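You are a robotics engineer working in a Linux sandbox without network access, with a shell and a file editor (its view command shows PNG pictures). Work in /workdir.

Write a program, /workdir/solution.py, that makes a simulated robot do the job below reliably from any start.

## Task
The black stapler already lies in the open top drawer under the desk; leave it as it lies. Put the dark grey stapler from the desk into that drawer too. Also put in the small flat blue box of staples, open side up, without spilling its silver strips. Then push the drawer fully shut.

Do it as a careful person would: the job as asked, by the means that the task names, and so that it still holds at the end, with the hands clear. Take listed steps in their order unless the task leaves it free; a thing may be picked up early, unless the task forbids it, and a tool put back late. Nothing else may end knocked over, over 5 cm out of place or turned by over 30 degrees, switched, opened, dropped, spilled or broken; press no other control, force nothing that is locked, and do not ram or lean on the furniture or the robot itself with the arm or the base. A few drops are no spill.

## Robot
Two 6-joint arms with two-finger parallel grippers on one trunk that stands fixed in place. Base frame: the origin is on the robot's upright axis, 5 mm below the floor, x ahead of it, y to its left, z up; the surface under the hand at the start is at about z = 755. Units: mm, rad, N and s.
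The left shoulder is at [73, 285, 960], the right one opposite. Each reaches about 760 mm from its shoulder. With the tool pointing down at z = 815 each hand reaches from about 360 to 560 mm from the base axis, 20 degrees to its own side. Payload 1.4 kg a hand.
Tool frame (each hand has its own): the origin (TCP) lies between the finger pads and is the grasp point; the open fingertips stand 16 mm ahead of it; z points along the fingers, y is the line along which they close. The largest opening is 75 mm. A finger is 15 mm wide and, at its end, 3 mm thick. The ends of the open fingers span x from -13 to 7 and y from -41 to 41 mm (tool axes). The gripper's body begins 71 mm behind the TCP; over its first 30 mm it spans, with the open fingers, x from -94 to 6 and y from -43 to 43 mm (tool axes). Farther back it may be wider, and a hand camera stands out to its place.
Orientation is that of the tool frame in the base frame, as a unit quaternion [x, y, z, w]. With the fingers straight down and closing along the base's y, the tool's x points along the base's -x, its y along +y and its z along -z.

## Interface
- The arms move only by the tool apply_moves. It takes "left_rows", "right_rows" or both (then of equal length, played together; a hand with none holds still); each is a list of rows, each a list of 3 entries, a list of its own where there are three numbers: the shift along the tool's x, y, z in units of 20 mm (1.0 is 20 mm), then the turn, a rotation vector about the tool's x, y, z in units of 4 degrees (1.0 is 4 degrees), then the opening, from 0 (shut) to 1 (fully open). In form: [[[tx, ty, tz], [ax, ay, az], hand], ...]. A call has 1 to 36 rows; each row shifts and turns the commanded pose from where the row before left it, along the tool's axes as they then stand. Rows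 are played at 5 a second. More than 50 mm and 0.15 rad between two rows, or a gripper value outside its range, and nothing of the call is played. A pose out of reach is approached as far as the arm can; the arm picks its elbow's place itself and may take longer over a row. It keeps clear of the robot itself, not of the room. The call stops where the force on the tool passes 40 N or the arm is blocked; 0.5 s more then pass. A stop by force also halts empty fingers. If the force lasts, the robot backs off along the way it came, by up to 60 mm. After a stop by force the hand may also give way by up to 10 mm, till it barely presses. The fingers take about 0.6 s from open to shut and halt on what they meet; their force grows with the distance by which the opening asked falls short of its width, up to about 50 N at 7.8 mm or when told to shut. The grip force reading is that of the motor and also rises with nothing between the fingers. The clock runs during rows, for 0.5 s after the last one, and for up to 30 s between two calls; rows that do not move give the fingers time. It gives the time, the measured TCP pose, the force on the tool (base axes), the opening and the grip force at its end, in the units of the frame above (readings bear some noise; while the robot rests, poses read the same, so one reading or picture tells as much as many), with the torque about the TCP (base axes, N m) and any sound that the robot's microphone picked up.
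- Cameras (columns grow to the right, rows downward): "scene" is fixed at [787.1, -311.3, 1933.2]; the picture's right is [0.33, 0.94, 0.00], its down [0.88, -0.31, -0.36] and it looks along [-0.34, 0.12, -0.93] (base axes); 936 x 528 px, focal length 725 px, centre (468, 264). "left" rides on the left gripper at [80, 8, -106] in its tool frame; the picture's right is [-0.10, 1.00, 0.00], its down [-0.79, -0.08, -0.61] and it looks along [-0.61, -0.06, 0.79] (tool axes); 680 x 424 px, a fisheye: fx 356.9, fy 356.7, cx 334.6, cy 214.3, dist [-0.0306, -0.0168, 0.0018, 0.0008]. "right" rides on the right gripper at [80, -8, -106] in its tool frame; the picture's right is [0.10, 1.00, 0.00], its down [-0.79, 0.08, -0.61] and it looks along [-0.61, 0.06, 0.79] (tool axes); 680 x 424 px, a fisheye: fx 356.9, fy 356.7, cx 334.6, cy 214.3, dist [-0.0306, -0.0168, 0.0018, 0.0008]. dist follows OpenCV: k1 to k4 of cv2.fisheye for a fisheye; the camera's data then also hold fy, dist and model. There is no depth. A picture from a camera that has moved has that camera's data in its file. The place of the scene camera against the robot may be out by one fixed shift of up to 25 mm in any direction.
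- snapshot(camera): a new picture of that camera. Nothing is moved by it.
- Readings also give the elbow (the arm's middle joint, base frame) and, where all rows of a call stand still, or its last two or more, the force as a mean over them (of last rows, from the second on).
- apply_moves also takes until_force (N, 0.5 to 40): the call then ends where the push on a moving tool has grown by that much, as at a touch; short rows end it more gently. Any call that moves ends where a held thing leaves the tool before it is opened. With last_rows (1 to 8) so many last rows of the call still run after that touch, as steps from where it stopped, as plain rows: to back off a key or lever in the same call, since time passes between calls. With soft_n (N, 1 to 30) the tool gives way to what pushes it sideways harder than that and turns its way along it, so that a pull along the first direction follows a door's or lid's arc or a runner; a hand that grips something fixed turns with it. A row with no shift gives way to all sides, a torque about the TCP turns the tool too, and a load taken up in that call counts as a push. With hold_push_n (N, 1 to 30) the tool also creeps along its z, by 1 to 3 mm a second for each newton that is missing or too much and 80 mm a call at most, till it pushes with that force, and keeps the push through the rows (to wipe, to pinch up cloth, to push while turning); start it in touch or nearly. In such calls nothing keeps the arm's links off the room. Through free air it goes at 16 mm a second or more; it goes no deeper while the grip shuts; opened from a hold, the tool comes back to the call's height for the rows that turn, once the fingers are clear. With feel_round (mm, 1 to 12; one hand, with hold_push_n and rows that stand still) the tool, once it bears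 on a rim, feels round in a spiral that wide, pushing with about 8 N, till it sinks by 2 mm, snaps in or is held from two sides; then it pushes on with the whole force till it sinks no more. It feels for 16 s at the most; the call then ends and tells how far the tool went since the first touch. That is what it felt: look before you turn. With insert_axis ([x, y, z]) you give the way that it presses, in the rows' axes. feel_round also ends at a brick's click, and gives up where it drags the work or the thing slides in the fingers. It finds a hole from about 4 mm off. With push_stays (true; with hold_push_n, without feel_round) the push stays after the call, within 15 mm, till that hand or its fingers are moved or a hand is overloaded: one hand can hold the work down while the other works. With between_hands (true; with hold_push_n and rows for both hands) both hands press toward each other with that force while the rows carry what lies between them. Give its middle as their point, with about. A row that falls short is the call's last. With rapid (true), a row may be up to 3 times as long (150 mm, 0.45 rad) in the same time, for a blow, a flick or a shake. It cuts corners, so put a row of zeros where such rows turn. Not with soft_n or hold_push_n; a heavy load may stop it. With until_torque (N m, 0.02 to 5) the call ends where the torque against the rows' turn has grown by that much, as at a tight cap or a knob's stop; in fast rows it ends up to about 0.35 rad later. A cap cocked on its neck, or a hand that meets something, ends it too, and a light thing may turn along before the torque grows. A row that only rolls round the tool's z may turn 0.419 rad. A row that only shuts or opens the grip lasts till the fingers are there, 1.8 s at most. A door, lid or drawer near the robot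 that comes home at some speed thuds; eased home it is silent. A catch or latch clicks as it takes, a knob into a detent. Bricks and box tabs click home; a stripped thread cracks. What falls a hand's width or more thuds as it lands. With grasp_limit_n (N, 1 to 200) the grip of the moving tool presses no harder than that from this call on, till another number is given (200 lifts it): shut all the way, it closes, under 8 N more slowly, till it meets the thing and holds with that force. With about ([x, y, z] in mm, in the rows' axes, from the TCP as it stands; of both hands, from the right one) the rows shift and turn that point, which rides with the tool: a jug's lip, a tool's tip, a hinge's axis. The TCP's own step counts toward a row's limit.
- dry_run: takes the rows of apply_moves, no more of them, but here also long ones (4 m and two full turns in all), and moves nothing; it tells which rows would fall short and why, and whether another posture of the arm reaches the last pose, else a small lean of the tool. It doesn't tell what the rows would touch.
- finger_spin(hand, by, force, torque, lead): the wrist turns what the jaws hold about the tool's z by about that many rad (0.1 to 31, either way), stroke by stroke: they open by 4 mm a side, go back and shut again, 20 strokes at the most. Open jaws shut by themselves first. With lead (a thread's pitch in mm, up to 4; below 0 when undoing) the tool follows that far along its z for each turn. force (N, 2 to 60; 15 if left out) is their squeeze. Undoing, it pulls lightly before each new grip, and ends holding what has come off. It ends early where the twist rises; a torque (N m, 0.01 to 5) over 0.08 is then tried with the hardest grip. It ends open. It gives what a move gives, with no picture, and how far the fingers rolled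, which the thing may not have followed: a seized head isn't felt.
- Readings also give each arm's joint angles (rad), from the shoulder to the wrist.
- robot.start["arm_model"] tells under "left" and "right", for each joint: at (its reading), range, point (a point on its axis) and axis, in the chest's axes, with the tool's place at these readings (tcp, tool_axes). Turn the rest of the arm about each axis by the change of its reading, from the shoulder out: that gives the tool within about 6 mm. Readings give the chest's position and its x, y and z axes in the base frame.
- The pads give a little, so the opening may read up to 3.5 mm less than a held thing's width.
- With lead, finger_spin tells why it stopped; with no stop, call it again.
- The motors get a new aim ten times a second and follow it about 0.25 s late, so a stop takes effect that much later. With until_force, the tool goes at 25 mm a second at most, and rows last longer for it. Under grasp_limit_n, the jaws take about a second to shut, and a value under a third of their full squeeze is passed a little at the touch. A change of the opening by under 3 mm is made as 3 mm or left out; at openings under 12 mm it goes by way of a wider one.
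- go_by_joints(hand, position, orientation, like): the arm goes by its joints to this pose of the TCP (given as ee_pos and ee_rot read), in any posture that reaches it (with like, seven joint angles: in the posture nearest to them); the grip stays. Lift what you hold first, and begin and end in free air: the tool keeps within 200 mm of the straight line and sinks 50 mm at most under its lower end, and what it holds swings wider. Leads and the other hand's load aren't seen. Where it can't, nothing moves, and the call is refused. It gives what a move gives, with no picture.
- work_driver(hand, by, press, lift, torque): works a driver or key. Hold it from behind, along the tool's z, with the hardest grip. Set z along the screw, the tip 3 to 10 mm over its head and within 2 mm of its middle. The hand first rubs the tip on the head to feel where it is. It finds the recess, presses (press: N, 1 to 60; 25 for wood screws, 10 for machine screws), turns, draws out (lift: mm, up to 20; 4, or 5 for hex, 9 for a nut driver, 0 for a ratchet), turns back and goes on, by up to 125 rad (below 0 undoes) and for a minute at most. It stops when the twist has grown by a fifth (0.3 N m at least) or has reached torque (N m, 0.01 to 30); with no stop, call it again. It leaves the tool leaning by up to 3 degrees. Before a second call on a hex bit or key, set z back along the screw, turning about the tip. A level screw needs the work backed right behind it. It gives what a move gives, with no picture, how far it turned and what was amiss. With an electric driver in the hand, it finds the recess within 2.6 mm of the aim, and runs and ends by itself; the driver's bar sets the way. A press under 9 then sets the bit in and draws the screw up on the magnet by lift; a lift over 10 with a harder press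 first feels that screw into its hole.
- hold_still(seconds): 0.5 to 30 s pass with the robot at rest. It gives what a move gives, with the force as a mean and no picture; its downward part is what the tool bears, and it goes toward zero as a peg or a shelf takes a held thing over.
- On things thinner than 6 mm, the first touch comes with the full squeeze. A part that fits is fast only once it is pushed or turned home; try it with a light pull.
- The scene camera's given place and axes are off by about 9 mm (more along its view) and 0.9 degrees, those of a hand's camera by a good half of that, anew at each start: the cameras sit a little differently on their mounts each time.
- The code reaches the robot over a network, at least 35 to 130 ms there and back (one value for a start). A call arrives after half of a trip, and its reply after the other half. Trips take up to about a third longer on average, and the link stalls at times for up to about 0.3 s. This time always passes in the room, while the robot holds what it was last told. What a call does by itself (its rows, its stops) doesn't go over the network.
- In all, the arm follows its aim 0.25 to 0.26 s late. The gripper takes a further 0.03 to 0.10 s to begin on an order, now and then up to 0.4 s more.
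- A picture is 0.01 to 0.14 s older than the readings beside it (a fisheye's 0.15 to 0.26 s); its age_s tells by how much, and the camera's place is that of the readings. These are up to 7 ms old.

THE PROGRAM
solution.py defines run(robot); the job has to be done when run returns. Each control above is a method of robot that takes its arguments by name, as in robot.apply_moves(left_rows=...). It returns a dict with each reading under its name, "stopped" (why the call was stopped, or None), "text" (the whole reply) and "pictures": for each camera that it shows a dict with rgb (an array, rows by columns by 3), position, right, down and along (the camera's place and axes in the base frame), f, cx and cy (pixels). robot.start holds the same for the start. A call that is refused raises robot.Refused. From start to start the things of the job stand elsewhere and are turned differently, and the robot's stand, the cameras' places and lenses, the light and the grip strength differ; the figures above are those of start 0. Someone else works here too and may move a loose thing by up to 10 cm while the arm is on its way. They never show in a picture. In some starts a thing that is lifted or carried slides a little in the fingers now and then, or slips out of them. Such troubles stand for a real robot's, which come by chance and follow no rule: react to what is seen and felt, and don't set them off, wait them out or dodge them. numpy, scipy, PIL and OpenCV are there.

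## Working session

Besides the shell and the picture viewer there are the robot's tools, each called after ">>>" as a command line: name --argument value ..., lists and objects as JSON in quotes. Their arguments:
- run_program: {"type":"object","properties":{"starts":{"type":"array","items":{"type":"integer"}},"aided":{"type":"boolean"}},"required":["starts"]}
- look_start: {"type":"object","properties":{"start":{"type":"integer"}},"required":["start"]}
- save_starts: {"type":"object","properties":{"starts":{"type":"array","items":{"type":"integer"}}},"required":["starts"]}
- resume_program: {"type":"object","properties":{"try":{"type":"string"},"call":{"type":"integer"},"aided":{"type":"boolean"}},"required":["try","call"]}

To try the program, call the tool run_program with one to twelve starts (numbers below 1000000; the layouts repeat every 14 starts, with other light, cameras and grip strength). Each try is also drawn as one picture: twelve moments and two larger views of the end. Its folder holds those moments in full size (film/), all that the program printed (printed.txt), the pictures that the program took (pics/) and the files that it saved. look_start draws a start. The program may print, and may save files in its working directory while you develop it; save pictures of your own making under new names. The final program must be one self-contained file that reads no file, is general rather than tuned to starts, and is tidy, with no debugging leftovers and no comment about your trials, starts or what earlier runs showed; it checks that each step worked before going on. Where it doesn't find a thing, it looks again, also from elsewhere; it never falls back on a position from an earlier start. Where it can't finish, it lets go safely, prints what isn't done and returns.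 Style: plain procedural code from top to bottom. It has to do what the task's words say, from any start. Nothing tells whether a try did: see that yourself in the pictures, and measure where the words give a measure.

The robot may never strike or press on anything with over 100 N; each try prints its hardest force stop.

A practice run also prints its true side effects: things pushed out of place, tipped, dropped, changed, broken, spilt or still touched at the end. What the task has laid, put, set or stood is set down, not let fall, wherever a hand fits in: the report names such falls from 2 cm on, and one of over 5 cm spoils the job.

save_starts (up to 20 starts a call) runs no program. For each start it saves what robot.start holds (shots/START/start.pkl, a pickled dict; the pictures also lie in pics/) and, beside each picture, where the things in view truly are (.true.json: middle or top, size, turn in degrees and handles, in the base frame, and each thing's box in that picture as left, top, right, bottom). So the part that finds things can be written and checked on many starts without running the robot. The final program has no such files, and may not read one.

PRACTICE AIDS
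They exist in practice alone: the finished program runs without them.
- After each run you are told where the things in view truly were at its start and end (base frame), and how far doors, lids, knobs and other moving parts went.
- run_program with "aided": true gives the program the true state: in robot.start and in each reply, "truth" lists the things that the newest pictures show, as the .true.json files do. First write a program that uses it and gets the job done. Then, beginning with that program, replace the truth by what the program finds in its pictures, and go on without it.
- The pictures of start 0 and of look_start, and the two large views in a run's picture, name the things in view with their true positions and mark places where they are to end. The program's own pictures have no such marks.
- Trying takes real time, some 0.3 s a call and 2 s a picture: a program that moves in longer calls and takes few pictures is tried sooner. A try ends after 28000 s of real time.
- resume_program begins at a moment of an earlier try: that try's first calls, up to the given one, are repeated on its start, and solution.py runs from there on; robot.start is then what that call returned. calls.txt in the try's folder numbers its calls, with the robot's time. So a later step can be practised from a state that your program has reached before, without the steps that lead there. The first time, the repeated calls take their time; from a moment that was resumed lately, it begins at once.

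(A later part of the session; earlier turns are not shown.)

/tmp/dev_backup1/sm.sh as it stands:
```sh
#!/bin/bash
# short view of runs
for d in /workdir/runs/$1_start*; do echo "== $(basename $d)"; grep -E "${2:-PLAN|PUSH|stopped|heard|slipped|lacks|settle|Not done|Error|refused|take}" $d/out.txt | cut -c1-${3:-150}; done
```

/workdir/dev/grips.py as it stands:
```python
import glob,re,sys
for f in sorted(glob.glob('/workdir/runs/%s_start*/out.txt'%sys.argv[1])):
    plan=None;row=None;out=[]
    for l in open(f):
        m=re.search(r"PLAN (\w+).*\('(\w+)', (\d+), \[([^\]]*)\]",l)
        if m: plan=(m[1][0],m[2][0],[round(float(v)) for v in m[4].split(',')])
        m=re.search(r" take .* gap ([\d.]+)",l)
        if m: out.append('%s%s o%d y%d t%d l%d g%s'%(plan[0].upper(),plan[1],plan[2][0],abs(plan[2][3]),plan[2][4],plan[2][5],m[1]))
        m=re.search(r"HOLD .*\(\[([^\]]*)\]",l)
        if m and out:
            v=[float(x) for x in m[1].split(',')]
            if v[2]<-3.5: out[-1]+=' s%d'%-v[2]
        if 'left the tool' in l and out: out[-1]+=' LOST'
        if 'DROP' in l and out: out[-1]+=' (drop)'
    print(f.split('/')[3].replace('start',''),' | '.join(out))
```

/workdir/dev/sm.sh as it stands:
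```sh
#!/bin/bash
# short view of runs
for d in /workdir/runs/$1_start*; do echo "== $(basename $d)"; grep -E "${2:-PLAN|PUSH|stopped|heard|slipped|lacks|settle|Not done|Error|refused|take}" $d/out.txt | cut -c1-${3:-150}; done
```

```bash
cd /workdir/dev && cp ../solution.py good_015.py; python3 grips.py 015; ./sm.sh 015 "stopped|not between|lacks|settle|refused|thud" 110 | awk '/^==/{h=$2;next}{print h,$0}'; cat > spots.sh <<'E'
#!/bin/bash
for d in /workdir/runs/$1_start*; do echo -n "$(basename $d | sed s/start//) "; awk '/ spot /{k=($3=="box")?"b":($3=="black")?"k":"s"; if($0~/None/)printf "%s",k; else if($0~/side/) printf "<side>"; else printf "%s",toupper(k); if(k=="b"&&$0!~/None/)v=$NF} /PLAN/{printf " "} / take /{printf "^"} END{print " silver",v}' $d/out.txt; done
E
chmod +x spots.sh; ./spots.sh 015
```

```text
015_120 Sr o24 y180 t0 l0 g40.7 | Br o0 y0 t12 l0 g64.7
015_121 Sr o0 y180 t0 l0 g40.0 s4 s4 s4 | Br o0 y0 t6 l0 g64.4 s7 s8 s7 | Br o0 y0 t6 l0 g64.8
015_122 Sr o24 y180 t0 l0 g40.5 | Br o0 y0 t12 l0 g64.6
015_123 Sr o24 y180 t0 l0 g40.6 | Br o0 y0 t12 l0 g64.7
015_124 Sr o0 y0 t0 l0 g40.0 | Sl o-24 y180 t-12 l0 g39.2 | Br o0 y0 t24 l0 g64.8 | Bl o0 y0 t24 l0 g64.8
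015_125 Sr o0 y180 t0 l0 g39.9 | Br o0 y0 t6 l0 g64.6
015_126 Sr o-24 y180 t-12 l0 g39.3 | Br o0 y0 t0 l0 g64.6
015_127 Sr o0 y180 t-6 l0 g40.0 | Sr o24 y180 t18 l0 g40.5 | Br o0 y0 t6 l0 g64.7
015_128 Sr o0 y180 t0 l0 g40.0 | Br o0 y0 t12 l0 g64.8
015_129 Sr o24 y180 t0 l0 g40.6 | Br o0 y0 t12 l0 g64.7 s4 s4
015_130 Sr o0 y0 t0 l0 g40.0 | Sl o0 y180 t-12 l0 g55.6 | Sl o0 y180 t-6 l0 g40.0 | Br o-15 y0 t12 l0 g64.8
015_131 Sr o0 y180 t0 l15 g39.7 s3 | Br o0 y0 t12 l0 g64.8
015_start130 The stapler is not between the fingers; looking for it.
015_120 BKS SbSS^S BBB^B silver 0.44
015_121 BKS SbSS^ssssS bbbbB bbbbB bbbbB bbbbB BBB^B BBB^B silver 0.39
015_122 BKS SbSS^S BBB^B silver 0.43
015_123 bbbBKS SbSS^S BBB^B silver 0.41
015_124 BKS  SBSS^S  SbSS^S  BBB^B BBB^B silver 0.45
015_125 bbbBKS SbSS^S BBB^B silver 0.39
015_126 BKS  SBSS^S BBB^B silver 0.27
015_127 BKsS  SbSS^S SbSS^S BBB^B silver 0.41
015_128 bBKS SBSS^S BBB^B silver 0.40
015_129 BKS SBSS^S BBB^B silver 0.43
015_130 bbBkKS  SBSS^S SbSS^S SbSS^S BBB^bbbbB silver 0.50
015_131 BKss<side>  sS  SbSS^S BBB^B silver 0.42
```

```bash
cd /workdir/dev && f(){ awk -v a=$2 -v b=$3 '($1+0)>0{n=$1} n>=a && n<=b' ../runs/015_start$1/out.txt | grep -v " spot \|steer" | cut -c1-165; }; grep -n "take\|PLAN" ../runs/015_start130/out.txt | cut -c1-150 | sed -n 3,6p; f 130 36 50; echo; grep "PLAN box" ../runs/015_start121/out.txt | cut -c1-20 | tr '\n' ' '; echo; n=$(grep "PLAN box" ../runs/015_start121/out.txt | head -1 | cut -d' ' -f1); f 121 $((n+1)) $((n+3)); grep "spot box" ../runs/015_start126/out.txt | tail -1; f 131 5 8
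```

```text
46:23 take right [-223.6, -285.7, 295.8, 78.7, -0.1, 0.1] err [-0.4, 0.1, 1.2, -0.2, 0.1, 0.2] gap 40.0 F [-0.2, -1.9, 0.9]
64:39 PLAN stapler False ('left', 21, [0.0, 0.0, 16.0, 180.0, -12.0, 0.0], [-13.6, 74.1, 16.0, -135.0, -12.0, 0.0])
85:55 take left [-201.3, -198.2, 295.2, -179.9, -11.9, -0.1] err [-0.9, 4.2, 1.9, -1.2, -0.4, -0.1] gap 55.6 F [-3.7, 9.4, 3.2]
93:59 PLAN stapler False ('left', 20, [0.0, 0.0, 16.0, 180.0, -6.0, 0.0], [-13.6, 74.1, 16.0, -135.0, -6.0, 0.0])
39 look right q 0.87 slid -1.0 [('stapler', [1.1, -0.4, 0.0, 0.0, -0.0, -0.1], '0.94 1.45')]
39  search stapler right [([-203.0, -198.0, 280.0], '0.94 1.45')]
39 PLAN stapler False ('left', 21, [0.0, 0.0, 16.0, 180.0, -12.0, 0.0], [-13.6, 74.1, 16.0, -135.0, -12.0, 0.0])
40 travel right [-241.2, -469.3, 487.2, -32.4, 5.7, 0.0] err [0.3, 0.0, 0.2, 0.1, -0.3, 0.3] gap 66.0 F [-1.2, 1.2, -1.4]
42 travel left [-202.9, -198.4, 409.0, 179.9, -12.0, 0.0] err [2.1, 1.5, -4.5, -0.6, -0.0, -0.8] gap 66.0 F [-2.5, 7.7, -1.4]
43 look left q 0.90 slid -0.5 [('stapler', [1.8, -0.3, 0.0, 0.0, -0.0, 0.0], '0.99 1.78')]
43  search stapler left [([-201.0, -199.0, 280.0], '0.99 1.78')]
43  search box left [([-88.0, -266.0, 280.0], '1.00 0.37')]
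43  search box left [([-88.0, -266.0, 280.0], '1.00 0.37')]
45 look left q 0.94 slid -0.4 [('stapler', [0.0, 0.0, -0.0, 0.0, -0.0, -0.0], '0.99 1.60')]
45  search stapler left [([-201.0, -199.0, 280.0], '0.99 1.60')]
47 look left q 0.94 slid -0.3 [('stapler', [-0.0, 0.1, -0.0, 0.0, 0.0, 0.1], '0.99 1.52')]
47  search stapler left [([-201.0, -199.0, 280.0], '0.99 1.47')]

44 PLAN box False (' 52 PLAN box False (' 60 PLAN box False (' 68 PLAN box False (' 76 PLAN box False (' 107 PLAN box False ( 
45 travel right [-88.4, -266.3, 365.0, 0.2, 6.0, 0.0] err [4.5, 1.3, -2.8, 0.9, 0.4, -0.1] gap 74.5 F [-4.9, 0.1, 0.0]
46 look right q 0.73 slid 0.8 [('box', [-2.2, -1.0, -0.0, -0.0, -0.0, -0.1], '0.34 0.98')]
46  search box right [([-91.0, -266.0, 280.0], '0.35 0.98')]
46  search box right [([-91.0, -266.0, 280.0], '0.34 0.98'), ([216.0, -444.0, 280.0], '0.33 0.00')]
68  spot box ('box', [-70.6, -71.7, -0.1, -0.0, 0.0, 0.9]) silver 0.27
5 look scene q 0.95 slid 1.2 []
5  search stapler scene [([-213.0, -320.0, 280.0], '0.67 0.67'), ([-288.0, -353.0, 280.0], '0.52 0.65')]
5  search stapler on its left side scene [([-237.0, -373.0, 280.0], '0.64 1.08'), ([-239.0, -368.0, 280.0], '0.58 1.05')]
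5  search stapler on its right side scene [([-236.0, -371.0, 280.0], '0.63 1.36'), ([-242.0, -374.0, 280.0], '0.49 0.94')]
6 look right q 0.96 slid 1.1 []
6  search stapler right [([231.0, -279.0, 280.0], '0.60 0.51'), ([231.0, -283.0, 280.0], '0.52 0.53')]
6  search stapler on its left side right [([169.0, -239.0, 280.0], '0.38 1.15'), ([-100.0, -300.0, 280.0], '0.28 1.73')]
6  search stapler on its right side right [([-98.0, -225.0, 280.0], '0.25 1.75'), ([-74.0, -246.0, 280.0], '0.24 1.80')]
7 look left q 0.88 slid 0.7 []
7  search stapler left [([89.0, -129.0, 280.0], '0.52 0.55'), ([129.0, -141.0, 280.0], '0.45 0.59')]
7  search stapler on its left side left [([125.0, -155.0, 280.0], '0.72 0.29'), ([89.0, -154.0, 280.0], '0.61 0.25')]
7  search stapler on its right side left [([-155.0, -318.0, 280.0], '0.75 1.11'), ([-118.0, -318.0, 280.0], '0.52 1.13')]
7 PLAN stapler on its right side False ('right', 106, [24.0, -0.0, 16.0, 180.0, 0.0, 0.0], [-70.6, -68.9, 16.0, -0.0, 0.0, 0.0])
7 PLAN stapler on its right side True ('right', 95, [24.0, -0.0, 16.0, 180.0, 0.0, 0.0], [-70.6, -46.9, 16.0, -0.0, 0.0, 0.0])
8 travel left [-164.0, 434.7, 489.3, 27.4, 5.7, 0.0] err [3.1, 1.4, -0.2, -0.0, 0.4, -0.3] gap 75.0 F [-3.8, -4.2, -1.8]
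```

```bash
cd /workdir/dev; wc -l p*.py; cat p1_base.py p2_shapes.py
```

```text
  141 p1_base.py
   99 p2_shapes.py
  400 p3_vision.py
   92 p4_find.py
  312 p5_plan.py
  189 p6_move.py
  298 p7_job.py
 1531 total
"""Put the grey stapler and the box of staples into the open top drawer, then shut the drawer.

Lengths are in mm, angles in rad, poses are 4 x 4 matrices. The desk frame has its origin in the
middle of the open drawer's floor, y along the way the drawer opens and z up.

Every picture is matched against the outlines of the furniture, the things and the fingers. That
tells where they are, and it also calibrates the cameras and the arms against the desk.
"""
import itertools

import cv2
import numpy as np
from scipy.linalg import block_diag
from scipy.ndimage import map_coordinates
from scipy.spatial import ConvexHull
from scipy.spatial.transform import Rotation

HANDS = ("right", "left")
SIDE = {"left": 1, "right": -1}
OTHER = {"left": "right", "right": "left"}


# ---------------------------------------------------------------- poses

def shift(x=0.0, y=0.0, z=0.0):
    """A translation; arrays give a stack of poses."""
    xyz = np.stack(np.broadcast_arrays(x, y, z), -1)
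    pose = np.tile(np.eye(4), xyz.shape[:-1] + (1, 1))
    pose[..., :3, 3] = xyz
    return pose


def turn(axis, angle):
    """A rotation about "x", "y" or "z"; an array of angles gives a stack of poses."""
    i, j = {"x": (1, 2), "y": (2, 0), "z": (0, 1)}[axis]
    pose = np.tile(np.eye(4), np.shape(angle) + (1, 1))
    pose[..., i, i] = pose[..., j, j] = np.cos(angle)
    pose[..., j, i] = np.sin(angle)
    pose[..., i, j] = -np.sin(angle)
    return pose


def make_pose(position, rotation):
    pose = shift(*position)
    pose[:3, :3] = rotation.as_matrix()
    return pose


def from_vector(vector):
    return make_pose(vector[:3], Rotation.from_rotvec(vector[3:]))


def to_vector(pose):
    return np.r_[pose[:3, 3], Rotation.from_matrix(pose[:3, :3]).as_rotvec()]


def invert(pose):
    return np.linalg.inv(pose)


def apply(pose, points):
    """Points (n x 3) moved by a pose or by each pose of a stack."""
    return points @ np.swapaxes(pose[..., :3, :3], -1, -2) + pose[..., None, :3, 3]


def length(vectors):
    return np.linalg.norm(vectors, axis=-1)


def unit(vectors):
    return vectors / np.maximum(length(vectors), 1e-9)[..., None]


def wrap(angle):
    return (angle + np.pi) % (2 * np.pi) - np.pi


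def grid(*axes):
    """All combinations of the given values, as one flat array for each axis."""
    return [values.ravel() for values in np.meshgrid(*axes, indexing="ij")]


def between(start, end, step, turn_step):
    """Poses along the straight way from start (left out) to end."""
    way = to_vector(invert(start) @ end)
    count = max(1, int(np.ceil(max(length(way[:3]) / step, length(way[3:]) / turn_step))))
    return [start @ from_vector(way * k / count) for k in range(1, count + 1)]


# ---------------------------------------------------------------- the arms

ARM_BASE = np.array([60.0, 300.0, 960.0])
SHOULDER_OUT, UPPER_ARM, FOREARM, FOREARM_RISE, WRIST = 20.0, 264.0, 245.0, 60.0, 74.0
TOOL_LENGTH, TOOL_OFFSET = 166.3, 44.0
JOINT_LOW = np.array([-2.58, -1.53, 0.04, -1.535, 0.04, -2.059])
JOINT_HIGH = np.array([3.01, 2.059, 3.05, 1.535, 3.10, 2.059])
FULL_GAP, FINGERTIP = 75.0, 16.0


def arm_frames(hand, joints):
    """Poses of the shoulder, the elbow, the two wrist joints and the tool in the base frame."""
    q, side = np.moveaxis(joints, -1, 0), SIDE[hand]
    root = shift(*(ARM_BASE * [1, side, 1])) @ turn("z", -side * q[0])
    shoulder = root @ shift(SHOULDER_OUT) @ turn("y", q[1])
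    elbow = shoulder @ shift(z=UPPER_ARM) @ turn("y", q[2] - np.pi / 2)
    wrist = elbow @ shift(FOREARM, 0, FOREARM_RISE) @ turn("y", q[3])
    flange = wrist @ shift(WRIST) @ turn("z", side * (q[4] - np.pi / 2)) @ turn("x", -side * q[5])
    tool = flange @ shift(TOOL_LENGTH, 0, -TOOL_OFFSET) @ turn("y", np.pi / 2)
    return shoulder, elbow, wrist, flange, tool


def solve_joints(hand, tool, errors=0.0):
    """Joint angles for tool poses in the base frame, and the reach to spare (below 0: none).
    The errors of the joints' readings shift their ranges."""
    side = SIDE[hand]
    across, along = tool[..., :3, 0], tool[..., :3, 2]
    centre = tool[..., :3, 3] - TOOL_LENGTH * along - TOOL_OFFSET * across - ARM_BASE * [1, side, 1]
    heading = np.arctan2(centre[..., 1], centre[..., 0])
    local = turn("z", -heading) @ tool
    pitch = np.arctan2(-local[..., 2, 2], local[..., 0, 2])
    swing = np.arcsin(np.clip(local[..., 1, 2], -1, 1))
    rest = turn("z", -swing) @ turn("y", -pitch) @ local
    roll = np.arctan2(rest[..., 2, 1], rest[..., 1, 1])
    out = length(centre[..., :2]) - SHOULDER_OUT - WRIST * np.cos(pitch)
    up = centre[..., 2] + WRIST * np.sin(pitch)
    span, fore = np.hypot(out, up), np.hypot(FOREARM, FOREARM_RISE)
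    bend = np.arccos(np.clip((span**2 - UPPER_ARM**2 - fore**2) / (2 * UPPER_ARM * fore), -1, 1))
    lift = np.arctan2(out, up) - np.arctan2(fore * np.sin(bend), UPPER_ARM + fore * np.cos(bend))
    elbow = bend + np.arctan2(FOREARM_RISE, FOREARM)
    joints = np.stack([-side * heading, lift, elbow, wrap(pitch - lift - elbow + np.pi / 2),
                       np.pi / 2 + side * swing, -side * roll], -1)
    free = np.minimum(joints - errors - JOINT_LOW, JOINT_HIGH + errors - joints).min(-1)
    return joints, np.minimum(UPPER_ARM + fore - span, 150 * free)


def joint_loads(frames):
    """Rough gravity torques on the three pitch joints, to which their sag is proportional."""
    points = np.array([frame[:2, 3] for frame in frames])
    out = length(points - points[0])
    weights = np.array([0, 13, 8, 9, 5]) / 1000
    return np.array([weights[k + 1:] @ (out[k + 1:] - out[k]) for k in range(3)])


# ---------------------------------------------------------------- shapes

def solid(points, look=None, group=None):
    """A convex body. Its look is the picture channel in which its outline shows and whether it is
    brighter (1) or darker (-1) than what is behind it. Bodies of one group merge in a picture."""
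    points = np.array(points, float)
    faces = np.unique(ConvexHull(points).equations.round(5), axis=0)
    return {"points": points, "faces": faces, "look": look, "group": group}


def block(x, y, z):
    return list(itertools.product(x, y, z))


def mirrored(points):
    return np.r_[points, np.array(points) * [1, -1, 1]]


GREY, WOOD, RED, EITHER_WAY, WARMTH = range(5)
DESK_TOP, DESK_EDGE, DESK_END = 280.0, -166.2, 212.5
CABINET_TOP, CABINET_FRONT = 149.2, -145.9
DRAWER_HALF, DRAWER_FRONT, WALL_TOP, FRONT_TOP = 145.6, 168.0, 92.8, 123.7
HANDLE_FRONT, HANDLE_TOP, HANDLE_BOTTOM = 228.0, 92.4, 82.0
DRAWER_TRAVEL = 341.0

DESK = [solid(block((-550, DESK_END), (-480, DESK_EDGE), (DESK_TOP - 0.2, DESK_TOP)), (GREY, 1), "top"),
        solid(block((-900, DESK_END), (-800, DESK_EDGE), (DESK_TOP - 0.2, DESK_TOP)), None, "top"),
        solid(block((-900, DESK_END - 3), (-800, DESK_EDGE - 3), (210, DESK_TOP - 4))),
        solid(block((-198.2, 204.5), (-240, CABINET_FRONT), (131.2, CABINET_TOP)), (WOOD, 1), "wood"),
        solid(block((-198, 203), (-162, CABINET_FRONT), (-400, -28)), None, "wood")]
DRAWER = [solid(block((-198.1, 203), (179.7, 195), (-25.2, FRONT_TOP)), (WOOD, 1), "wood"),
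          solid(block((-85.1, 76.7), (216.6, 228.6), (HANDLE_BOTTOM, HANDLE_TOP)), (GREY, 1)),
          solid(block((147.5, 159.8), (-200, 179), (WALL_TOP - 0.2, WALL_TOP)), (GREY, 1)),
          solid(block((-157.9, -DRAWER_HALF), (-200, 179), (WALL_TOP - 0.2, WALL_TOP)), (GREY, 1)),
          solid(block((150, 157), (-200, 176), (-15, WALL_TOP - 4))),
          solid(block((-155, -148), (-200, 176), (-15, WALL_TOP - 4))),
          solid(block((-165, 167), (-200, 176), (-20, -5)))]

FINGER_TIP = FINGER_TIP_
FINGER_ROOT = FINGER_ROOT_
FINGERS = {side: [solid(np.array(FINGER_TIP) * [1, side, 1], (GREY, -1), "hand"),
                  solid(np.array(FINGER_ROOT) * [1, side, 1], (GREY, -1), "hand"),
                  solid(np.array(block((-70, 4), (0, 33), (-75, -52))) * [1, side, 1], None, "hand")]
           for side in (1, -1)}
PALM = [solid(block((-94, 8), (-60, 60), (-110, -66)), None, "hand")]

# The things have their origin in the middle of their underside and x along their length.
STAPLER_BASE = STAPLER_BASE_
STAPLER_LEVER = STAPLER_LEVER_
STAPLER_FORMS = {"stapler": np.eye(4),
                 "stapler on its left side": shift(0, -29, 21) @ turn("x", -np.pi / 2),
                 "stapler on its right side": shift(0, 29, 21) @ turn("x", np.pi / 2),
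                 "black stapler": np.diag([0.86, 0.8, 0.92, 1])}
SHAPES = {name: [solid(apply(form, mirrored(STAPLER_LEVER)), (EITHER_WAY, -1), name),
                 solid(apply(form, mirrored(STAPLER_BASE)), (RED, -1), name)]
          for name, form in STAPLER_FORMS.items()}
SHAPES["box"] = [solid(block((-42, 42), (-32.7, 32.7), (0, 14)), (WARMTH, -1), "box")]
# What shines on a stapler tells how it lies: the label on its top or the side of its magazine.
LABEL = [(28.3 + 10.4 * np.cos(angle), 4.7 * np.sin(angle), z)
         for angle in np.arange(12) * np.pi / 6 for z in (57.2, 57.4)]
MAGAZINE = np.array([(x, y, z) for x, z in ((-41, 23.5), (-41, 27), (12, 34.5), (66, 34), (66, 24))
                     for y in (11.8, 12)])
MARKS = {name: solid(apply(form, np.array(points)), (GREY, 1))
         for (name, form), points in zip(STAPLER_FORMS.items(), (LABEL, MAGAZINE * [1, -1, 1], MAGAZINE))}
SHAPES.update({name: SHAPES[name] + [mark] for name, mark in MARKS.items()})
CORNERS = {name: np.concatenate([part["points"] for part in shape]) for name, shape in SHAPES.items()}
SIZE = {name: abs(corners).max(0) * [2, 2, 1] for name, corners in CORNERS.items()}

# Balls (x, y, z, radius) that cover the arm, in the frames that arm_frames gives.
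UPPER_ARM_BALLS = np.array([(0, 0, z, 45) for z in range(0, 265, 44)], float)
FOREARM_BALLS = np.array([(x, 0, 60, 42) for x in range(20, 246, 45)], float)
WRIST_BALLS = np.array([(0, 0, 0, 45), (40, 0, 45, 40), (74, 0, 65, 42), (74, 0, 0, 38)], float)
HAND_BALLS = np.array([(-44, 0, -125, 40), (89, -7, -118, 20), (89, 7, -118, 20)]
                      + [(x, 0, -122, 13) for x in (10, 35, 60)]
                      + [(x, y, -88, 19) for x in (-78, -44, -10) for y in (-28, 28)], float)
FINGER_BALLS = np.array([(0, 1, 9, 7), (-5, 1, -5, 11), (-4, 4, -24, 12), (-24, 4, -24, 12),
                         (-5, 7, -43, 14), (-42, 6, -44, 13), (-6, 10, -62, 15),
                         (-40, 10, -62, 15), (-76, 10, -64, 15)], float)
MAST_BALLS = np.array([(-50, 0, z, 35) for z in range(880, 1700, 40)], float)
CHEST = np.array([(-78, -433, 800), (166, 433, 861)], float)


def moved_balls(pose, balls):
    centres = apply(pose, balls[:, :3])
    return np.concatenate([centres, np.broadcast_to(balls[:, 3:], centres.shape[:-1] + (1,))], -1)


def finger_balls(gap):
    one = FINGER_BALLS + [0, gap / 2, 0, 0]
    return np.r_[one, one * [1, -1, 1, 1]]


def arm_balls(frames):
    """Balls over an arm and its hand, without the fingers."""
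    shoulder, elbow, wrist, _, tool = frames
    return np.concatenate([moved_balls(shoulder, UPPER_ARM_BALLS), moved_balls(elbow, FOREARM_BALLS),
                           moved_balls(wrist, WRIST_BALLS), moved_balls(tool, HAND_BALLS)], -2)
```

```bash
cd /workdir/dev; cat p3_vision.py p4_find.py
```

```text
# ---------------------------------------------------------------- calibration

# One vector holds all that the pictures calibrate; these are its parts.
DESK_PLACE, SLID, SCENE_MOUNT = slice(0, 4), 4, slice(5, 11)
ARM_PART = {hand: {"joints": slice(at, at + 6), "sag": slice(at + 6, at + 9),
                   "root": slice(at + 9, at + 12), "mount": slice(at + 12, at + 18)}
            for hand, at in (("right", 11), ("left", 29))}
ARM_DOUBT = np.r_[np.radians([0.7, 1, 1, 3.5, 2.5, 2.5, 0.06, 0.08, 0.4]), 7, 7, 7,
                  3.5, 3.5, 6, np.radians([0.4] * 3)]
FIRST_DOUBT = np.r_[30, 30, 12, 0.06, 8, 15, 15, 18, np.radians([0.8] * 3), ARM_DOUBT, ARM_DOUBT]
DRIFT = np.r_[FIRST_DOUBT[:SLID] / 100, 1, FIRST_DOUBT[SLID + 1:] / 100]
USUAL_SAG = np.radians([0.08, 0.03, 0.4])
JOINT_PLAY = np.radians([0.1, 0.12, 0.12, 0.25, 0.25, 0.25])
USUAL_FLOOR_HEIGHT = 470.0
STATE_SIZE = len(FIRST_DOUBT)


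def desk_pose(state):
    x, y, z, yaw = state[DESK_PLACE]
    return shift(x, y, z) @ turn("z", yaw)


def read_joints(reading, hand):
    return np.delete(reading[hand + "_joint angles"], 2)


def read_pose(reading, hand):
    return make_pose(reading[hand + "_ee_pos"], Rotation.from_quat(reading[hand + "_ee_rot"]))


def joint_errors(state, hand, joints):
    """How far the joints truly lie from their readings."""
    part = ARM_PART[hand]
    sag = (USUAL_SAG + state[part["sag"]]) * joint_loads(arm_frames(hand, joints))
    return state[part["joints"]] + np.r_[0, sag, 0, 0]


def arm_to_desk(job, hand, state=None):
    """From the frame in which an arm is reckoned to the desk frame. The tool's read position is
    nearly right in the posture that the arm starts in, whatever the errors of its joints."""
    state = job["state"] if state is None else state
    first = job["first joints"][hand]
    read, true = arm_frames(hand, np.array([first, first + joint_errors(state, hand, first)]))[-1]
    return invert(desk_pose(state)) @ shift(*(read[:3, 3] - true[:3, 3] + state[ARM_PART[hand]["root"]]))


def true_frames(job, hand, joints, state=None, play=0.0):
    """The arm's frames in the desk frame, for read joint angles."""
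    state = job["state"] if state is None else state
    frames = arm_frames(hand, joints + joint_errors(state, hand, joints) + play)
    return arm_to_desk(job, hand, state) @ np.array(frames)


def tool_pose(job, hand):
    """Where the tool truly is now, in the desk frame."""
    return true_frames(job, hand, read_joints(job["reading"], hand))[-1]


def pose_to_read(job, hand, pose):
    """What the tool's pose reads when it is truly at this pose of the desk frame."""
    joints, _ = solve_joints(hand, invert(arm_to_desk(job, hand)) @ pose)
    return arm_frames(hand, joints - joint_errors(job["state"], hand, joints))[-1]


# ---------------------------------------------------------------- pictures

def make_shot(camera, picture, reading):
    rgb = cv2.GaussianBlur(picture["rgb"].astype(np.float32), (0, 0), 0.8)
    axes = np.array([picture["right"], picture["down"], picture["along"]]).T
    pose = make_pose(picture["position"], Rotation.from_matrix(axes))
    if camera != "scene":
        pose = invert(arm_frames(camera, read_joints(reading, camera))[-1]) @ pose
    red, blue = rgb[..., 0], rgb[..., 2]
    channels = [rgb.mean(2), 1.5 * (red - 0.8 * blue), red, red, 150 * (red - blue) / (red + blue + 20)]
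    return {"camera": camera, "reading": reading, "mount": pose, "channels": channels,
            "rgb": rgb,  # DEBUG
            "focal": np.array([picture["f"], picture.get("fy", picture["f"])]),
            "centre": np.array([picture["cx"], picture["cy"]]), "size": np.array(rgb.shape[1::-1]),
            "fisheye": picture["dist"] if picture.get("model") == "fisheye" else None}


def take_shot(job, camera):
    picture = job["robot"].snapshot(camera=camera)["pictures"][camera]
    return make_shot(camera, picture, job["reading"])


def bent_angle(shot, angle):
    return angle * np.polyval(np.r_[shot["fisheye"][::-1], 1], angle**2)


def project(shot, points):
    """Pixels of points that are given in the camera's frame."""
    if shot["fisheye"] is None:
        flat = points[..., :2] / np.maximum(points[..., 2:], 1e-3)
    else:
        angle = np.arctan2(length(points[..., :2]), points[..., 2])
        flat = unit(points[..., :2]) * bent_angle(shot, np.minimum(angle, 1.6))[..., None]
    return flat * shot["focal"] + shot["centre"]


def sight_rays(shot, pixels):
    flat = (pixels - shot["centre"]) / shot["focal"]
    if shot["fisheye"] is None:
        return unit(np.concatenate([flat, np.ones_like(flat[..., :1])], -1))
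    table = np.linspace(0, 1.6, 200)
    angle = np.interp(length(flat), bent_angle(shot, table), table)[..., None]
    return np.concatenate([unit(flat) * np.sin(angle), np.cos(angle)], -1)


def in_picture(shot, pixels):
    inside = ((pixels > 5) & (pixels < shot["size"] - 6)).all(-1)
    if shot["fisheye"] is not None:
        inside &= length((pixels - shot["centre"]) / shot["focal"]) < 0.94
    return inside


def sample(image, pixels):
    return map_coordinates(image, [pixels[..., 1], pixels[..., 0]], order=1, mode="nearest")


def camera_pose(job, shot, state=None, play=0.0):
    """The camera's pose in the desk frame."""
    state = job["state"] if state is None else state
    camera = shot["camera"]
    if camera == "scene":
        return invert(desk_pose(state)) @ shot["mount"] @ from_vector(state[SCENE_MOUNT])
    tool = true_frames(job, camera, read_joints(shot["reading"], camera), state, play)[-1]
    return tool @ shot["mount"] @ from_vector(state[ARM_PART[camera]["mount"]])


def ray_hits(body, view, rays, grow=0.0):
    """How far the camera's rays go before they meet a solid (inf: they miss it)."""
    normals = body["faces"][:, :3] @ view[:3, :3].T
    height = body["faces"][:, 3] - normals @ view[:3, 3] - grow
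    slope = rays @ normals.T + 1e-12
    enter = np.where(slope < 0, -height / slope, -np.inf).max(-1)
    leave = np.where(slope > 0, -height / slope, np.inf).min(-1)
    return np.where((enter < leave) & (enter > 0), enter, np.inf)


def robot_hits(job, shot, view, rays):
    """The same for the robot's chest, mast and arms, but for the arm that bears the camera."""
    base = view @ invert(desk_pose(job["state"]))
    balls = [moved_balls(base, MAST_BALLS)]
    for hand in HANDS:
        if hand != shot["camera"]:
            frames = view @ true_frames(job, hand, read_joints(shot["reading"], hand))
            fingers = finger_balls(shot["reading"][hand + "_finger_gap"])
            balls += [arm_balls(frames), moved_balls(frames[-1], fingers)]
    balls = np.concatenate(balls)
    along = rays @ balls[:, :3].T
    met = (along > 0) & (length(balls[:, :3])**2 - along**2 < (balls[:, 3] + 12)**2)
    return np.minimum(np.where(met, along, np.inf).min(-1),
                      ray_hits(solid(block(*CHEST.T)), base, rays, 10))


# ---------------------------------------------------------------- matching outlines

def bodies_in(shot, things):
    """The rigid bodies that a picture is matched against, in the order that views_of keeps."""
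    hand = [] if shot["camera"] == "scene" else [FINGERS[1], FINGERS[-1], PALM]
    return [SHAPES[thing["name"]] for thing in things] + [DESK, DRAWER] + hand


def views_of(job, shot, things, values):
    """Each body's pose in the camera's frame. The values are the calibration, the play in the
    joints and, for each thing, a move from its expected pose along its own axes."""
    state, play, moves = np.split(values, [STATE_SIZE, STATE_SIZE + 6])
    desk = invert(camera_pose(job, shot, state, play))
    views, frames, hand = [desk, desk @ shift(y=-state[SLID])], {"desk": desk}, shot["camera"]
    if hand != "scene":
        tool = frames["tool"] = invert(shot["mount"] @ from_vector(state[ARM_PART[hand]["mount"]]))
        half = shot["reading"][hand + "_finger_gap"] / 2
        views += [tool @ shift(y=half), tool @ shift(y=-half), tool]
    return np.array([frames[thing["frame"]] @ thing["pose"] @ from_vector(move)
                     for thing, move in zip(things, moves.reshape(-1, 6))] + views)


def silhouette(shot, body, view, spacing):
    """Points on a solid's outline, with their pixels and the outward directions in the picture."""
    corners = apply(view, body["points"])
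    hull = ConvexHull(np.r_[corners, np.zeros((1, 3))], qhull_options="QJ")
    through_eye = (hull.simplices == len(corners)).any(1)
    start, end = corners[np.sort(hull.simplices[through_eye])[:, :2].T]
    spans = length(unit(start) - unit(end)) * shot["focal"][0] / spacing
    marks = np.arange(0.5, spans.sum())
    edge = np.searchsorted(np.cumsum(spans), marks)
    share = 1 - (np.cumsum(spans)[edge] - marks) / spans[edge]
    start, end, outward = start[edge], end[edge], hull.equations[through_eye, :3][edge]
    share = share * length(start) / (share * length(start) + (1 - share) * length(end))
    points = start + share[:, None] * (end - start)
    pixels = project(shot, points)
    normals = unit(project(shot, points + 0.1 * unit(end - start)) - pixels)[:, ::-1] * [1, -1]
    normals *= np.sign(((project(shot, points + 0.1 * outward) - pixels) * normals).sum(1))[:, None]
    keep = in_picture(shot, pixels)
    return points[keep], pixels[keep], normals[keep]


def outline(shot, bodies, views, spacings):
    """The visible outline points of all bodies, as a table of columns."""
    solids = [(k, part) for k, body in enumerate(bodies) for part in body]
    columns = []
    for k, part in solids:
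        if part["look"] is None:
            continue
        points, pixels, normals = silhouette(shot, part, views[k], spacings[k])
        beside = sight_rays(shot, pixels + 2 * normals)
        seen = np.ones(len(points), bool)
        for j, other in solids:
            if other is part:
                continue
            if part["group"] and part["group"] == other["group"]:
                seen &= np.isinf(ray_hits(other, views[j], beside))
            else:
                seen &= ray_hits(other, views[j], unit(points), 1.5) > length(points) - 12
        count = seen.sum()
        columns.append((np.full(count, k), apply(invert(views[k]), points[seen]), pixels[seen],
                        normals[seen] * -part["look"][1], np.full(count, part["look"][0])))
    return dict(zip(("body", "point", "pixel", "uphill", "channel"), map(np.concatenate, zip(*columns))))


def rows_of(table, which):
    return {name: column[which] for name, column in table.items()}


def points_of(edges, views):
    return apply(views[edges["body"]], edges["point"][:, None])[:, 0]


def find_edges(shot, edges, reach):
    """How far along its normal each outline point finds an edge of the right sense, and if it does."""
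    steps = np.arange(-reach - 1.5, reach + 1.6, 0.5)
    uphill = edges["uphill"][:, None, None]
    pixels = (edges["pixel"][:, None, None] + uphill * steps[:, None]
              + uphill[..., ::-1] * [1, -1] * np.array([-1.5, 0, 1.5])[:, None, None])
    profile = np.zeros((len(pixels), len(steps)))
    for k, image in enumerate(shot["channels"]):
        profile[edges["channel"] == k] = sample(image, pixels[edges["channel"] == k]).mean(1)
    rise = profile[:, 4:] - profile[:, :-4]
    rise = np.where(edges["channel"][:, None] == EITHER_WAY, abs(rise), rise)
    before, here, after, steps = rise[:, :-2], rise[:, 1:-1], rise[:, 2:], steps[3:-3]
    peaks = np.where((here >= before) & (here >= after) & (here > 4), here, 0)
    best = np.arange(len(peaks)), np.argmax(peaks * np.exp(-0.5 * (steps / reach)**2), 1)
    fine = 0.25 * (before - after)[best] / np.minimum((before - 2 * here + after)[best], -1e-6)
    found = peaks[best] > 0
    return np.where(found, steps[best[1]] + fine, reach), found


DIRECTIONS = 12


def direction_bin(vectors):
    turns = np.arctan2(vectors[..., 1], vectors[..., 0]) / (2 * np.pi)
    return np.round(turns * DIRECTIONS).astype(int) % DIRECTIONS


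def edge_distances(shot):
    """For each channel and direction, every pixel's distance to the nearest such edge."""
    if "distances" not in shot:
        maps = []
        for channel, image in enumerate(shot["channels"]):
            smooth = cv2.GaussianBlur(image, (0, 0), 1.0)
            dx, dy = cv2.Sobel(smooth, -1, 1, 0), cv2.Sobel(smooth, -1, 0, 1)
            edge = cv2.Canny(dx.astype(np.int16), dy.astype(np.int16), 18, 36, L2gradient=True) > 0
            slope = np.hypot(dx, dy)
            for angle in np.arange(DIRECTIONS) * 2 * np.pi / DIRECTIONS:
                rise = dx * np.cos(angle) + dy * np.sin(angle)
                such = edge & ((abs(rise) if channel == EITHER_WAY else rise) > 0.88 * slope)
                maps.append(cv2.distanceTransform((~such).astype(np.uint8), cv2.DIST_L2, 3))
        shot["distances"] = np.minimum(maps, 255).astype(np.uint8)
    return shot["distances"]


def edge_support(shot, channel, uphill, pixels, slack):
    """From 1 where an edge of the right direction passes through a pixel to 0 at the slack."""
    column, row = np.moveaxis(np.clip(np.round(pixels), 0, shot["size"] - 1).astype(int), -1, 0)
    distance = edge_distances(shot)[channel * DIRECTIONS + direction_bin(uphill), row, column]
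    return np.maximum(1 - distance / slack, 0) * in_picture(shot, pixels)


def linearise(job, shot, things, values, spread):
    """The outline at these values, and how its pixels move with each value."""
    views = views_of(job, shot, things, values)
    edges = outline(shot, bodies_in(shot, things), views, [5] * len(things) + [10, 7, 5, 5, 5])
    points = points_of(edges, views)
    edges = rows_of(edges, robot_hits(job, shot, views[len(things)], unit(points)) > length(points))
    index = np.arange(len(values))
    own = [SCENE_MOUNT] if shot["camera"] == "scene" else ARM_PART[shot["camera"]].values()
    flow = np.zeros((len(edges["body"]), 2, len(values)))
    for k in np.concatenate([index[:SLID + 1], index[STATE_SIZE:]] + [index[part] for part in own]):
        step = 1e-3 * spread[k]
        moved = views_of(job, shot, things, values + step * (index == k))
        flow[..., k] = (project(shot, points_of(edges, moved)) - edges["pixel"]) / step
    return edges, flow


def rough_step(shot, edges, flow, doubt):
    """A random search, narrowing round by round, for the change that lays the outline on edges."""
    root = np.linalg.cholesky(doubt)
    _, _, modes = np.linalg.svd((flow @ root).reshape(-1, len(root)), full_matrices=False)
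    basis = root @ modes[:14].T
    motion = (flow @ basis).reshape(-1, basis.shape[1])
    random = np.random.default_rng(0)
    mean, spread = np.zeros(basis.shape[1]), 1.4 * np.eye(basis.shape[1])
    for _ in range(10):
        scatter = np.sqrt(np.mean((motion @ spread * motion).sum(1)))
        if scatter < 1.5:
            break
        tries = random.multivariate_normal(mean, spread, 1000)
        pixels = edges["pixel"] + (tries @ motion.T).reshape(len(tries), -1, 2)
        score = edge_support(shot, edges["channel"], edges["uphill"], pixels, 3 + 0.5 * scatter).mean(1)
        best = tries[np.argsort(0.002 * (tries**2).sum(1) - score)[:60]]
        mean, spread = best.mean(0), 0.9 * np.cov(best.T) + 0.1 * spread
    return basis @ mean


def match(job, shot, things=(), learn=True):
    """Fits the calibration and the things (each a name, a frame, an expected pose and its doubt)
    to a picture. Gives the share of the furniture's outline that was found, and the things with
    their fitted pose, the share of their outline that was found and how much of it is in view."""
    extra = np.concatenate([JOINT_PLAY] + [thing["doubt"] for thing in things])
    prior, doubt = np.r_[job["state"], 0 * extra], block_diag(job["doubt"], np.diag(extra**2))
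    spread, belief = np.sqrt(np.diag(doubt)), np.linalg.inv(doubt)
    values = prior + rough_step(shot, *linearise(job, shot, things, prior, spread), doubt)
    for reach in (8, 5, 3, 3):
        edges, flow = linearise(job, shot, things, values, spread)
        offset, found = find_edges(shot, edges, reach)
        slope = (flow * edges["uphill"][..., None]).sum(1)
        step = np.zeros(len(values))
        for scale in np.linspace(reach / 2, max(reach / 5, 0.7), 5):
            weight = found / (1 + ((offset - slope @ step) / scale)**2)**2 / 1.5**2
            sureness = belief + slope.T * weight @ slope
            step = np.linalg.solve(sureness, slope.T * weight @ offset - belief @ (values - prior))
        values = values + step
    on_edge = found & (abs(offset - slope @ step) < 1.5)
    furniture = np.isin(edges["body"] - len(things), (0, 1))
    quality = on_edge[furniture].sum() / max(furniture.sum(), 20)
    views, fitted = views_of(job, shot, things, values), []
    edges["pixel"] = project(shot, points_of(edges, views))
    for k, thing in enumerate(things):
        mine = edges["body"] == k
        slack = max(1.5, 1.8 * shot["focal"][0] / length(views[k][:3, 3]))
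        offset, found = find_edges(shot, rows_of(edges, mine), slack + 1.5)
        on_edge[mine] = found & (abs(offset) < slack)
        corners = project(shot, apply(views[k], CORNERS[thing["name"]])).astype(np.float32)
        whole = cv2.arcLength(cv2.convexHull(corners), True) / 5
        fitted.append({**thing, "pose": thing["pose"] @ from_vector(values[STATE_SIZE + 6 + 6 * k:][:6]),
                       "found": share_found(thing["name"], rows_of(edges, mine), on_edge[mine]),
                       "in view": mine.sum() / whole})
    if learn and quality > 0.55:
        job["state"] = values[:STATE_SIZE]
        job["doubt"] = np.linalg.inv(sureness)[:STATE_SIZE, :STATE_SIZE] + np.diag(DRIFT**2)
    shot["view"] = views[len(things)]
    DEBUG(locals())
    return quality, fitted


def share_found(name, edges, on_edge):
    """How much of a thing's outline lies on edges. Its worst side and its label count most."""
    x, y = (edges["point"][:, :2] / SIZE[name][:2]).T
    label = edges["channel"] == GREY
    sides = [on_edge[side & ~label] for side in (x > abs(y), -x > abs(y), y > abs(x), -y > abs(x))]
    worst = min((side.sum() + 1) / (len(side) + 1) for side in sides)
    share = (2 * on_edge.sum() / max(len(on_edge), 8) + worst) / 3
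    return 0.6 * share + 0.4 * on_edge[label].mean() if label.sum() > 3 else share


def find_desk(job, shot):
    """Looks for the desk with its open drawer anywhere in front of the robot."""
    lines = [((-198, 196, FRONT_TOP), (203, 196, FRONT_TOP), (0, -1, 0), WOOD, 14),
             ((-198, 170, FRONT_TOP), (203, 170, FRONT_TOP), (0, 1, 0), WOOD, 10),
             ((-198, CABINET_FRONT, 145), (203, CABINET_FRONT, 145), (0, -1, 0), WOOD, 8),
             ((-300, DESK_EDGE, DESK_TOP), (DESK_END, DESK_EDGE, DESK_TOP), (0, -1, 0), GREY, 10),
             ((DESK_END, DESK_EDGE, DESK_TOP), (DESK_END, -400, DESK_TOP), (-1, 0, 0), GREY, 3),
             ((-85, HANDLE_FRONT, HANDLE_TOP), (77, HANDLE_FRONT, HANDLE_TOP), (0, -1, 0), GREY, 6),
             ((-198, 180, FRONT_TOP), (-198, 195, FRONT_TOP), (1, 0, 0), WOOD, 3),
             ((203, 180, FRONT_TOP), (203, 195, FRONT_TOP), (-1, 0, 0), WOOD, 3)]
    points = np.concatenate([np.linspace(start, end, count) for start, end, _, _, count in lines])
    uphill, channel = (np.repeat([line[k] for line in lines], [line[4] for line in lines], 0) for k in (2, 3))
    x, y = grid(np.arange(250, 760, 15), np.arange(-400, 500, 15))
    guesses = []
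    for yaw in np.radians(np.arange(-60, 120, 3)):
        views = invert(shot["mount"]) @ shift(x, y, USUAL_FLOOR_HEIGHT) @ turn("z", yaw)
        pixels = project(shot, apply(views, points))
        slopes = project(shot, apply(views, points + uphill)) - pixels
        score = edge_support(shot, channel, slopes, pixels, shot["focal"][0] / 45).mean(1)
        guesses.append((score.max(), x[score.argmax()], y[score.argmax()], yaw))
    results = []
    for _, x, y, yaw in sorted(guesses, reverse=True)[:8]:
        trial = {**job, "state": np.zeros(STATE_SIZE), "doubt": np.diag(FIRST_DOUBT**2)}
        trial["state"][DESK_PLACE] = x, y, USUAL_FLOOR_HEIGHT, yaw
        results.append((match(trial, shot)[0], trial))
        if results[-1][0] > 0.85:
            break
    quality, trial = max(results, key=lambda result: result[0])
    if quality > 0.65:
        job.update(trial)
    return quality > 0.65


# ---------------------------------------------------------------- finding the things

# In the dim drawer less of an outline shows, so the share that has to be found has some leeway there.
ON_DESK = {"x": (-420, 200), "y": (-540, DESK_EDGE), "z": DESK_TOP, "leeway": 0.0}
IN_DRAWER = {"x": (-130, 130), "y": (-180, 155), "z": 0.0, "leeway": 0.15}
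FORMS = {name: tuple(MARKS) if name in MARKS else (name,) for name in SHAPES}
LEAST_FOUND = {**dict.fromkeys(FORMS["stapler"], 0.7), "stapler": 0.76, "box": 0.9, "black stapler": 0.63}
LYING_DOUBT = np.array([8, 8, 0.3, 0.003, 0.003, 0.12])
HELD_DOUBT = np.array([6, 1, 5, 0.05, 0.12, 0.02])


def lying_thing(name, pose):
    return {"name": name, "frame": "desk", "pose": pose, "doubt": LYING_DOUBT}


def area_of(pose):
    return ON_DESK if pose[2, 3] > CABINET_TOP else IN_DRAWER


def likely_poses(job, shot, name, area):
    """The few places in an area where the thing's outline has the most edges under it."""
    tile, view, guesses = 60, shot["view"], []
    tiles = grid(*(np.arange(low, high, tile) + tile / 2 for low, high in (area["x"], area["y"])))
    dx, dy = grid(np.arange(-tile / 2, tile / 2, 4), np.arange(-tile / 2, tile / 2, 4))
    middle = area["z"] + CORNERS[name][:, 2].mean()
    hull = {**SHAPES[name][0], "points": CORNERS[name]}
    for x, y in zip(*tiles):
        points = apply(view, np.c_[np.r_[x, x + dx], np.r_[y, y + dy], np.full(len(dx) + 1, middle)])
        pixels = project(shot, points)
        unhidden = robot_hits(job, shot, view, unit(points)) > length(points)
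        if not (in_picture(shot, pixels) & unhidden).any():
            continue
        scale, offsets = shot["focal"][0] / length(points[0]), (pixels[1:] - pixels[0])[:, None]
        for yaw in np.radians(np.arange(0, 180 if name == "box" else 360, 15)):
            pose = shift(x, y, area["z"]) @ turn("z", yaw)
            _, rim, outward = silhouette(shot, hull, view @ pose, 8 * scale)
            support = edge_support(shot, hull["look"][0], outward, rim + offsets, 9 * scale)
            score = support.sum(1) / max(len(rim), 30)
            if name in MARKS:
                _, rim, outward = silhouette(shot, MARKS[name], view @ pose, 6 * scale)
                support = edge_support(shot, GREY, -outward, rim + offsets, 9 * scale)
                score += support.sum(1) / max(len(rim), 16)
            guesses.append((score.max(), shift(dx[score.argmax()], dy[score.argmax()]) @ pose))
    chosen = []
    for score, pose in sorted(guesses, key=lambda guess: -guess[0]):
        if score < 0.4 or len(chosen) == 4:
            break
        if all(length(pose[:3, 3] - other[:3, 3]) > 30 or pose[:3, 0] @ other[:3, 0] < 0.5 for other in chosen):
            chosen.append(pose)
    return chosen


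def best_fit(job, shot, guesses):
    """The best of these guesses at a thing, fitted to the picture; None if none is good enough."""
    fits = [match(job, shot, [guess], learn=False)[1][0] for guess in guesses]
    DEBUG(locals())
    return max((fit for fit in fits if is_credible(job, fit)), key=lambda fit: fit["found"], default=None)


def is_credible(job, fit):
    """Whether enough of a fitted thing shows, and it lies where a thing can lie."""
    if fit["frame"] == "tool":
        return fit["found"] > 0.6
    name, pose, area = fit["name"], fit["pose"], area_of(fit["pose"])
    low, high = np.transpose([area["x"], area["y"]])
    spine = np.array([(share * SIZE[name][0], 0, 5, 3) for share in (-0.3, 0, 0.3)])
    others = [thing_obstacle(other, place) for other, place in job["things"].items() if other not in FORMS[name]]
    return (fit["found"] > LEAST_FOUND[name] - area["leeway"] and fit["in view"] > 0.55
            and (low < pose[:2, 3]).all() and (pose[:2, 3] < high).all()
            and clearance(moved_balls(pose, spine), others).min() > 0)


def search(job, shot, name, areas):
    """A thing fitted to a matched picture: where it is expected or else in these areas, whichever
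    way up it lies. None if the picture does not show it."""
    fit = best_fit(job, shot, [lying_thing(name, job["things"][name])]) if name in job["things"] else None
    for form in FORMS[name]:
        if fit and fit["found"] > 0.88 - area_of(fit["pose"])["leeway"]:
            break
        guesses = [lying_thing(form, pose) for area in areas for pose in likely_poses(job, shot, form, area)]
        fit = best_fit(job, shot, guesses + ([fit] if fit else []))
    return fit


def silver_share(shot, pose):
    """The share of the box's inside that is bright with strips of staples."""
    points = np.transpose(grid(np.arange(-40, 41), np.arange(-30, 31), (10,)))
    red = sample(shot["channels"][RED], project(shot, apply(shot["view"] @ pose, points)))
    dark, bright = np.percentile(red, (20, 90))
    return np.mean(red > max(0.6 * dark + 0.4 * bright, 1.3 * dark + 10))
```

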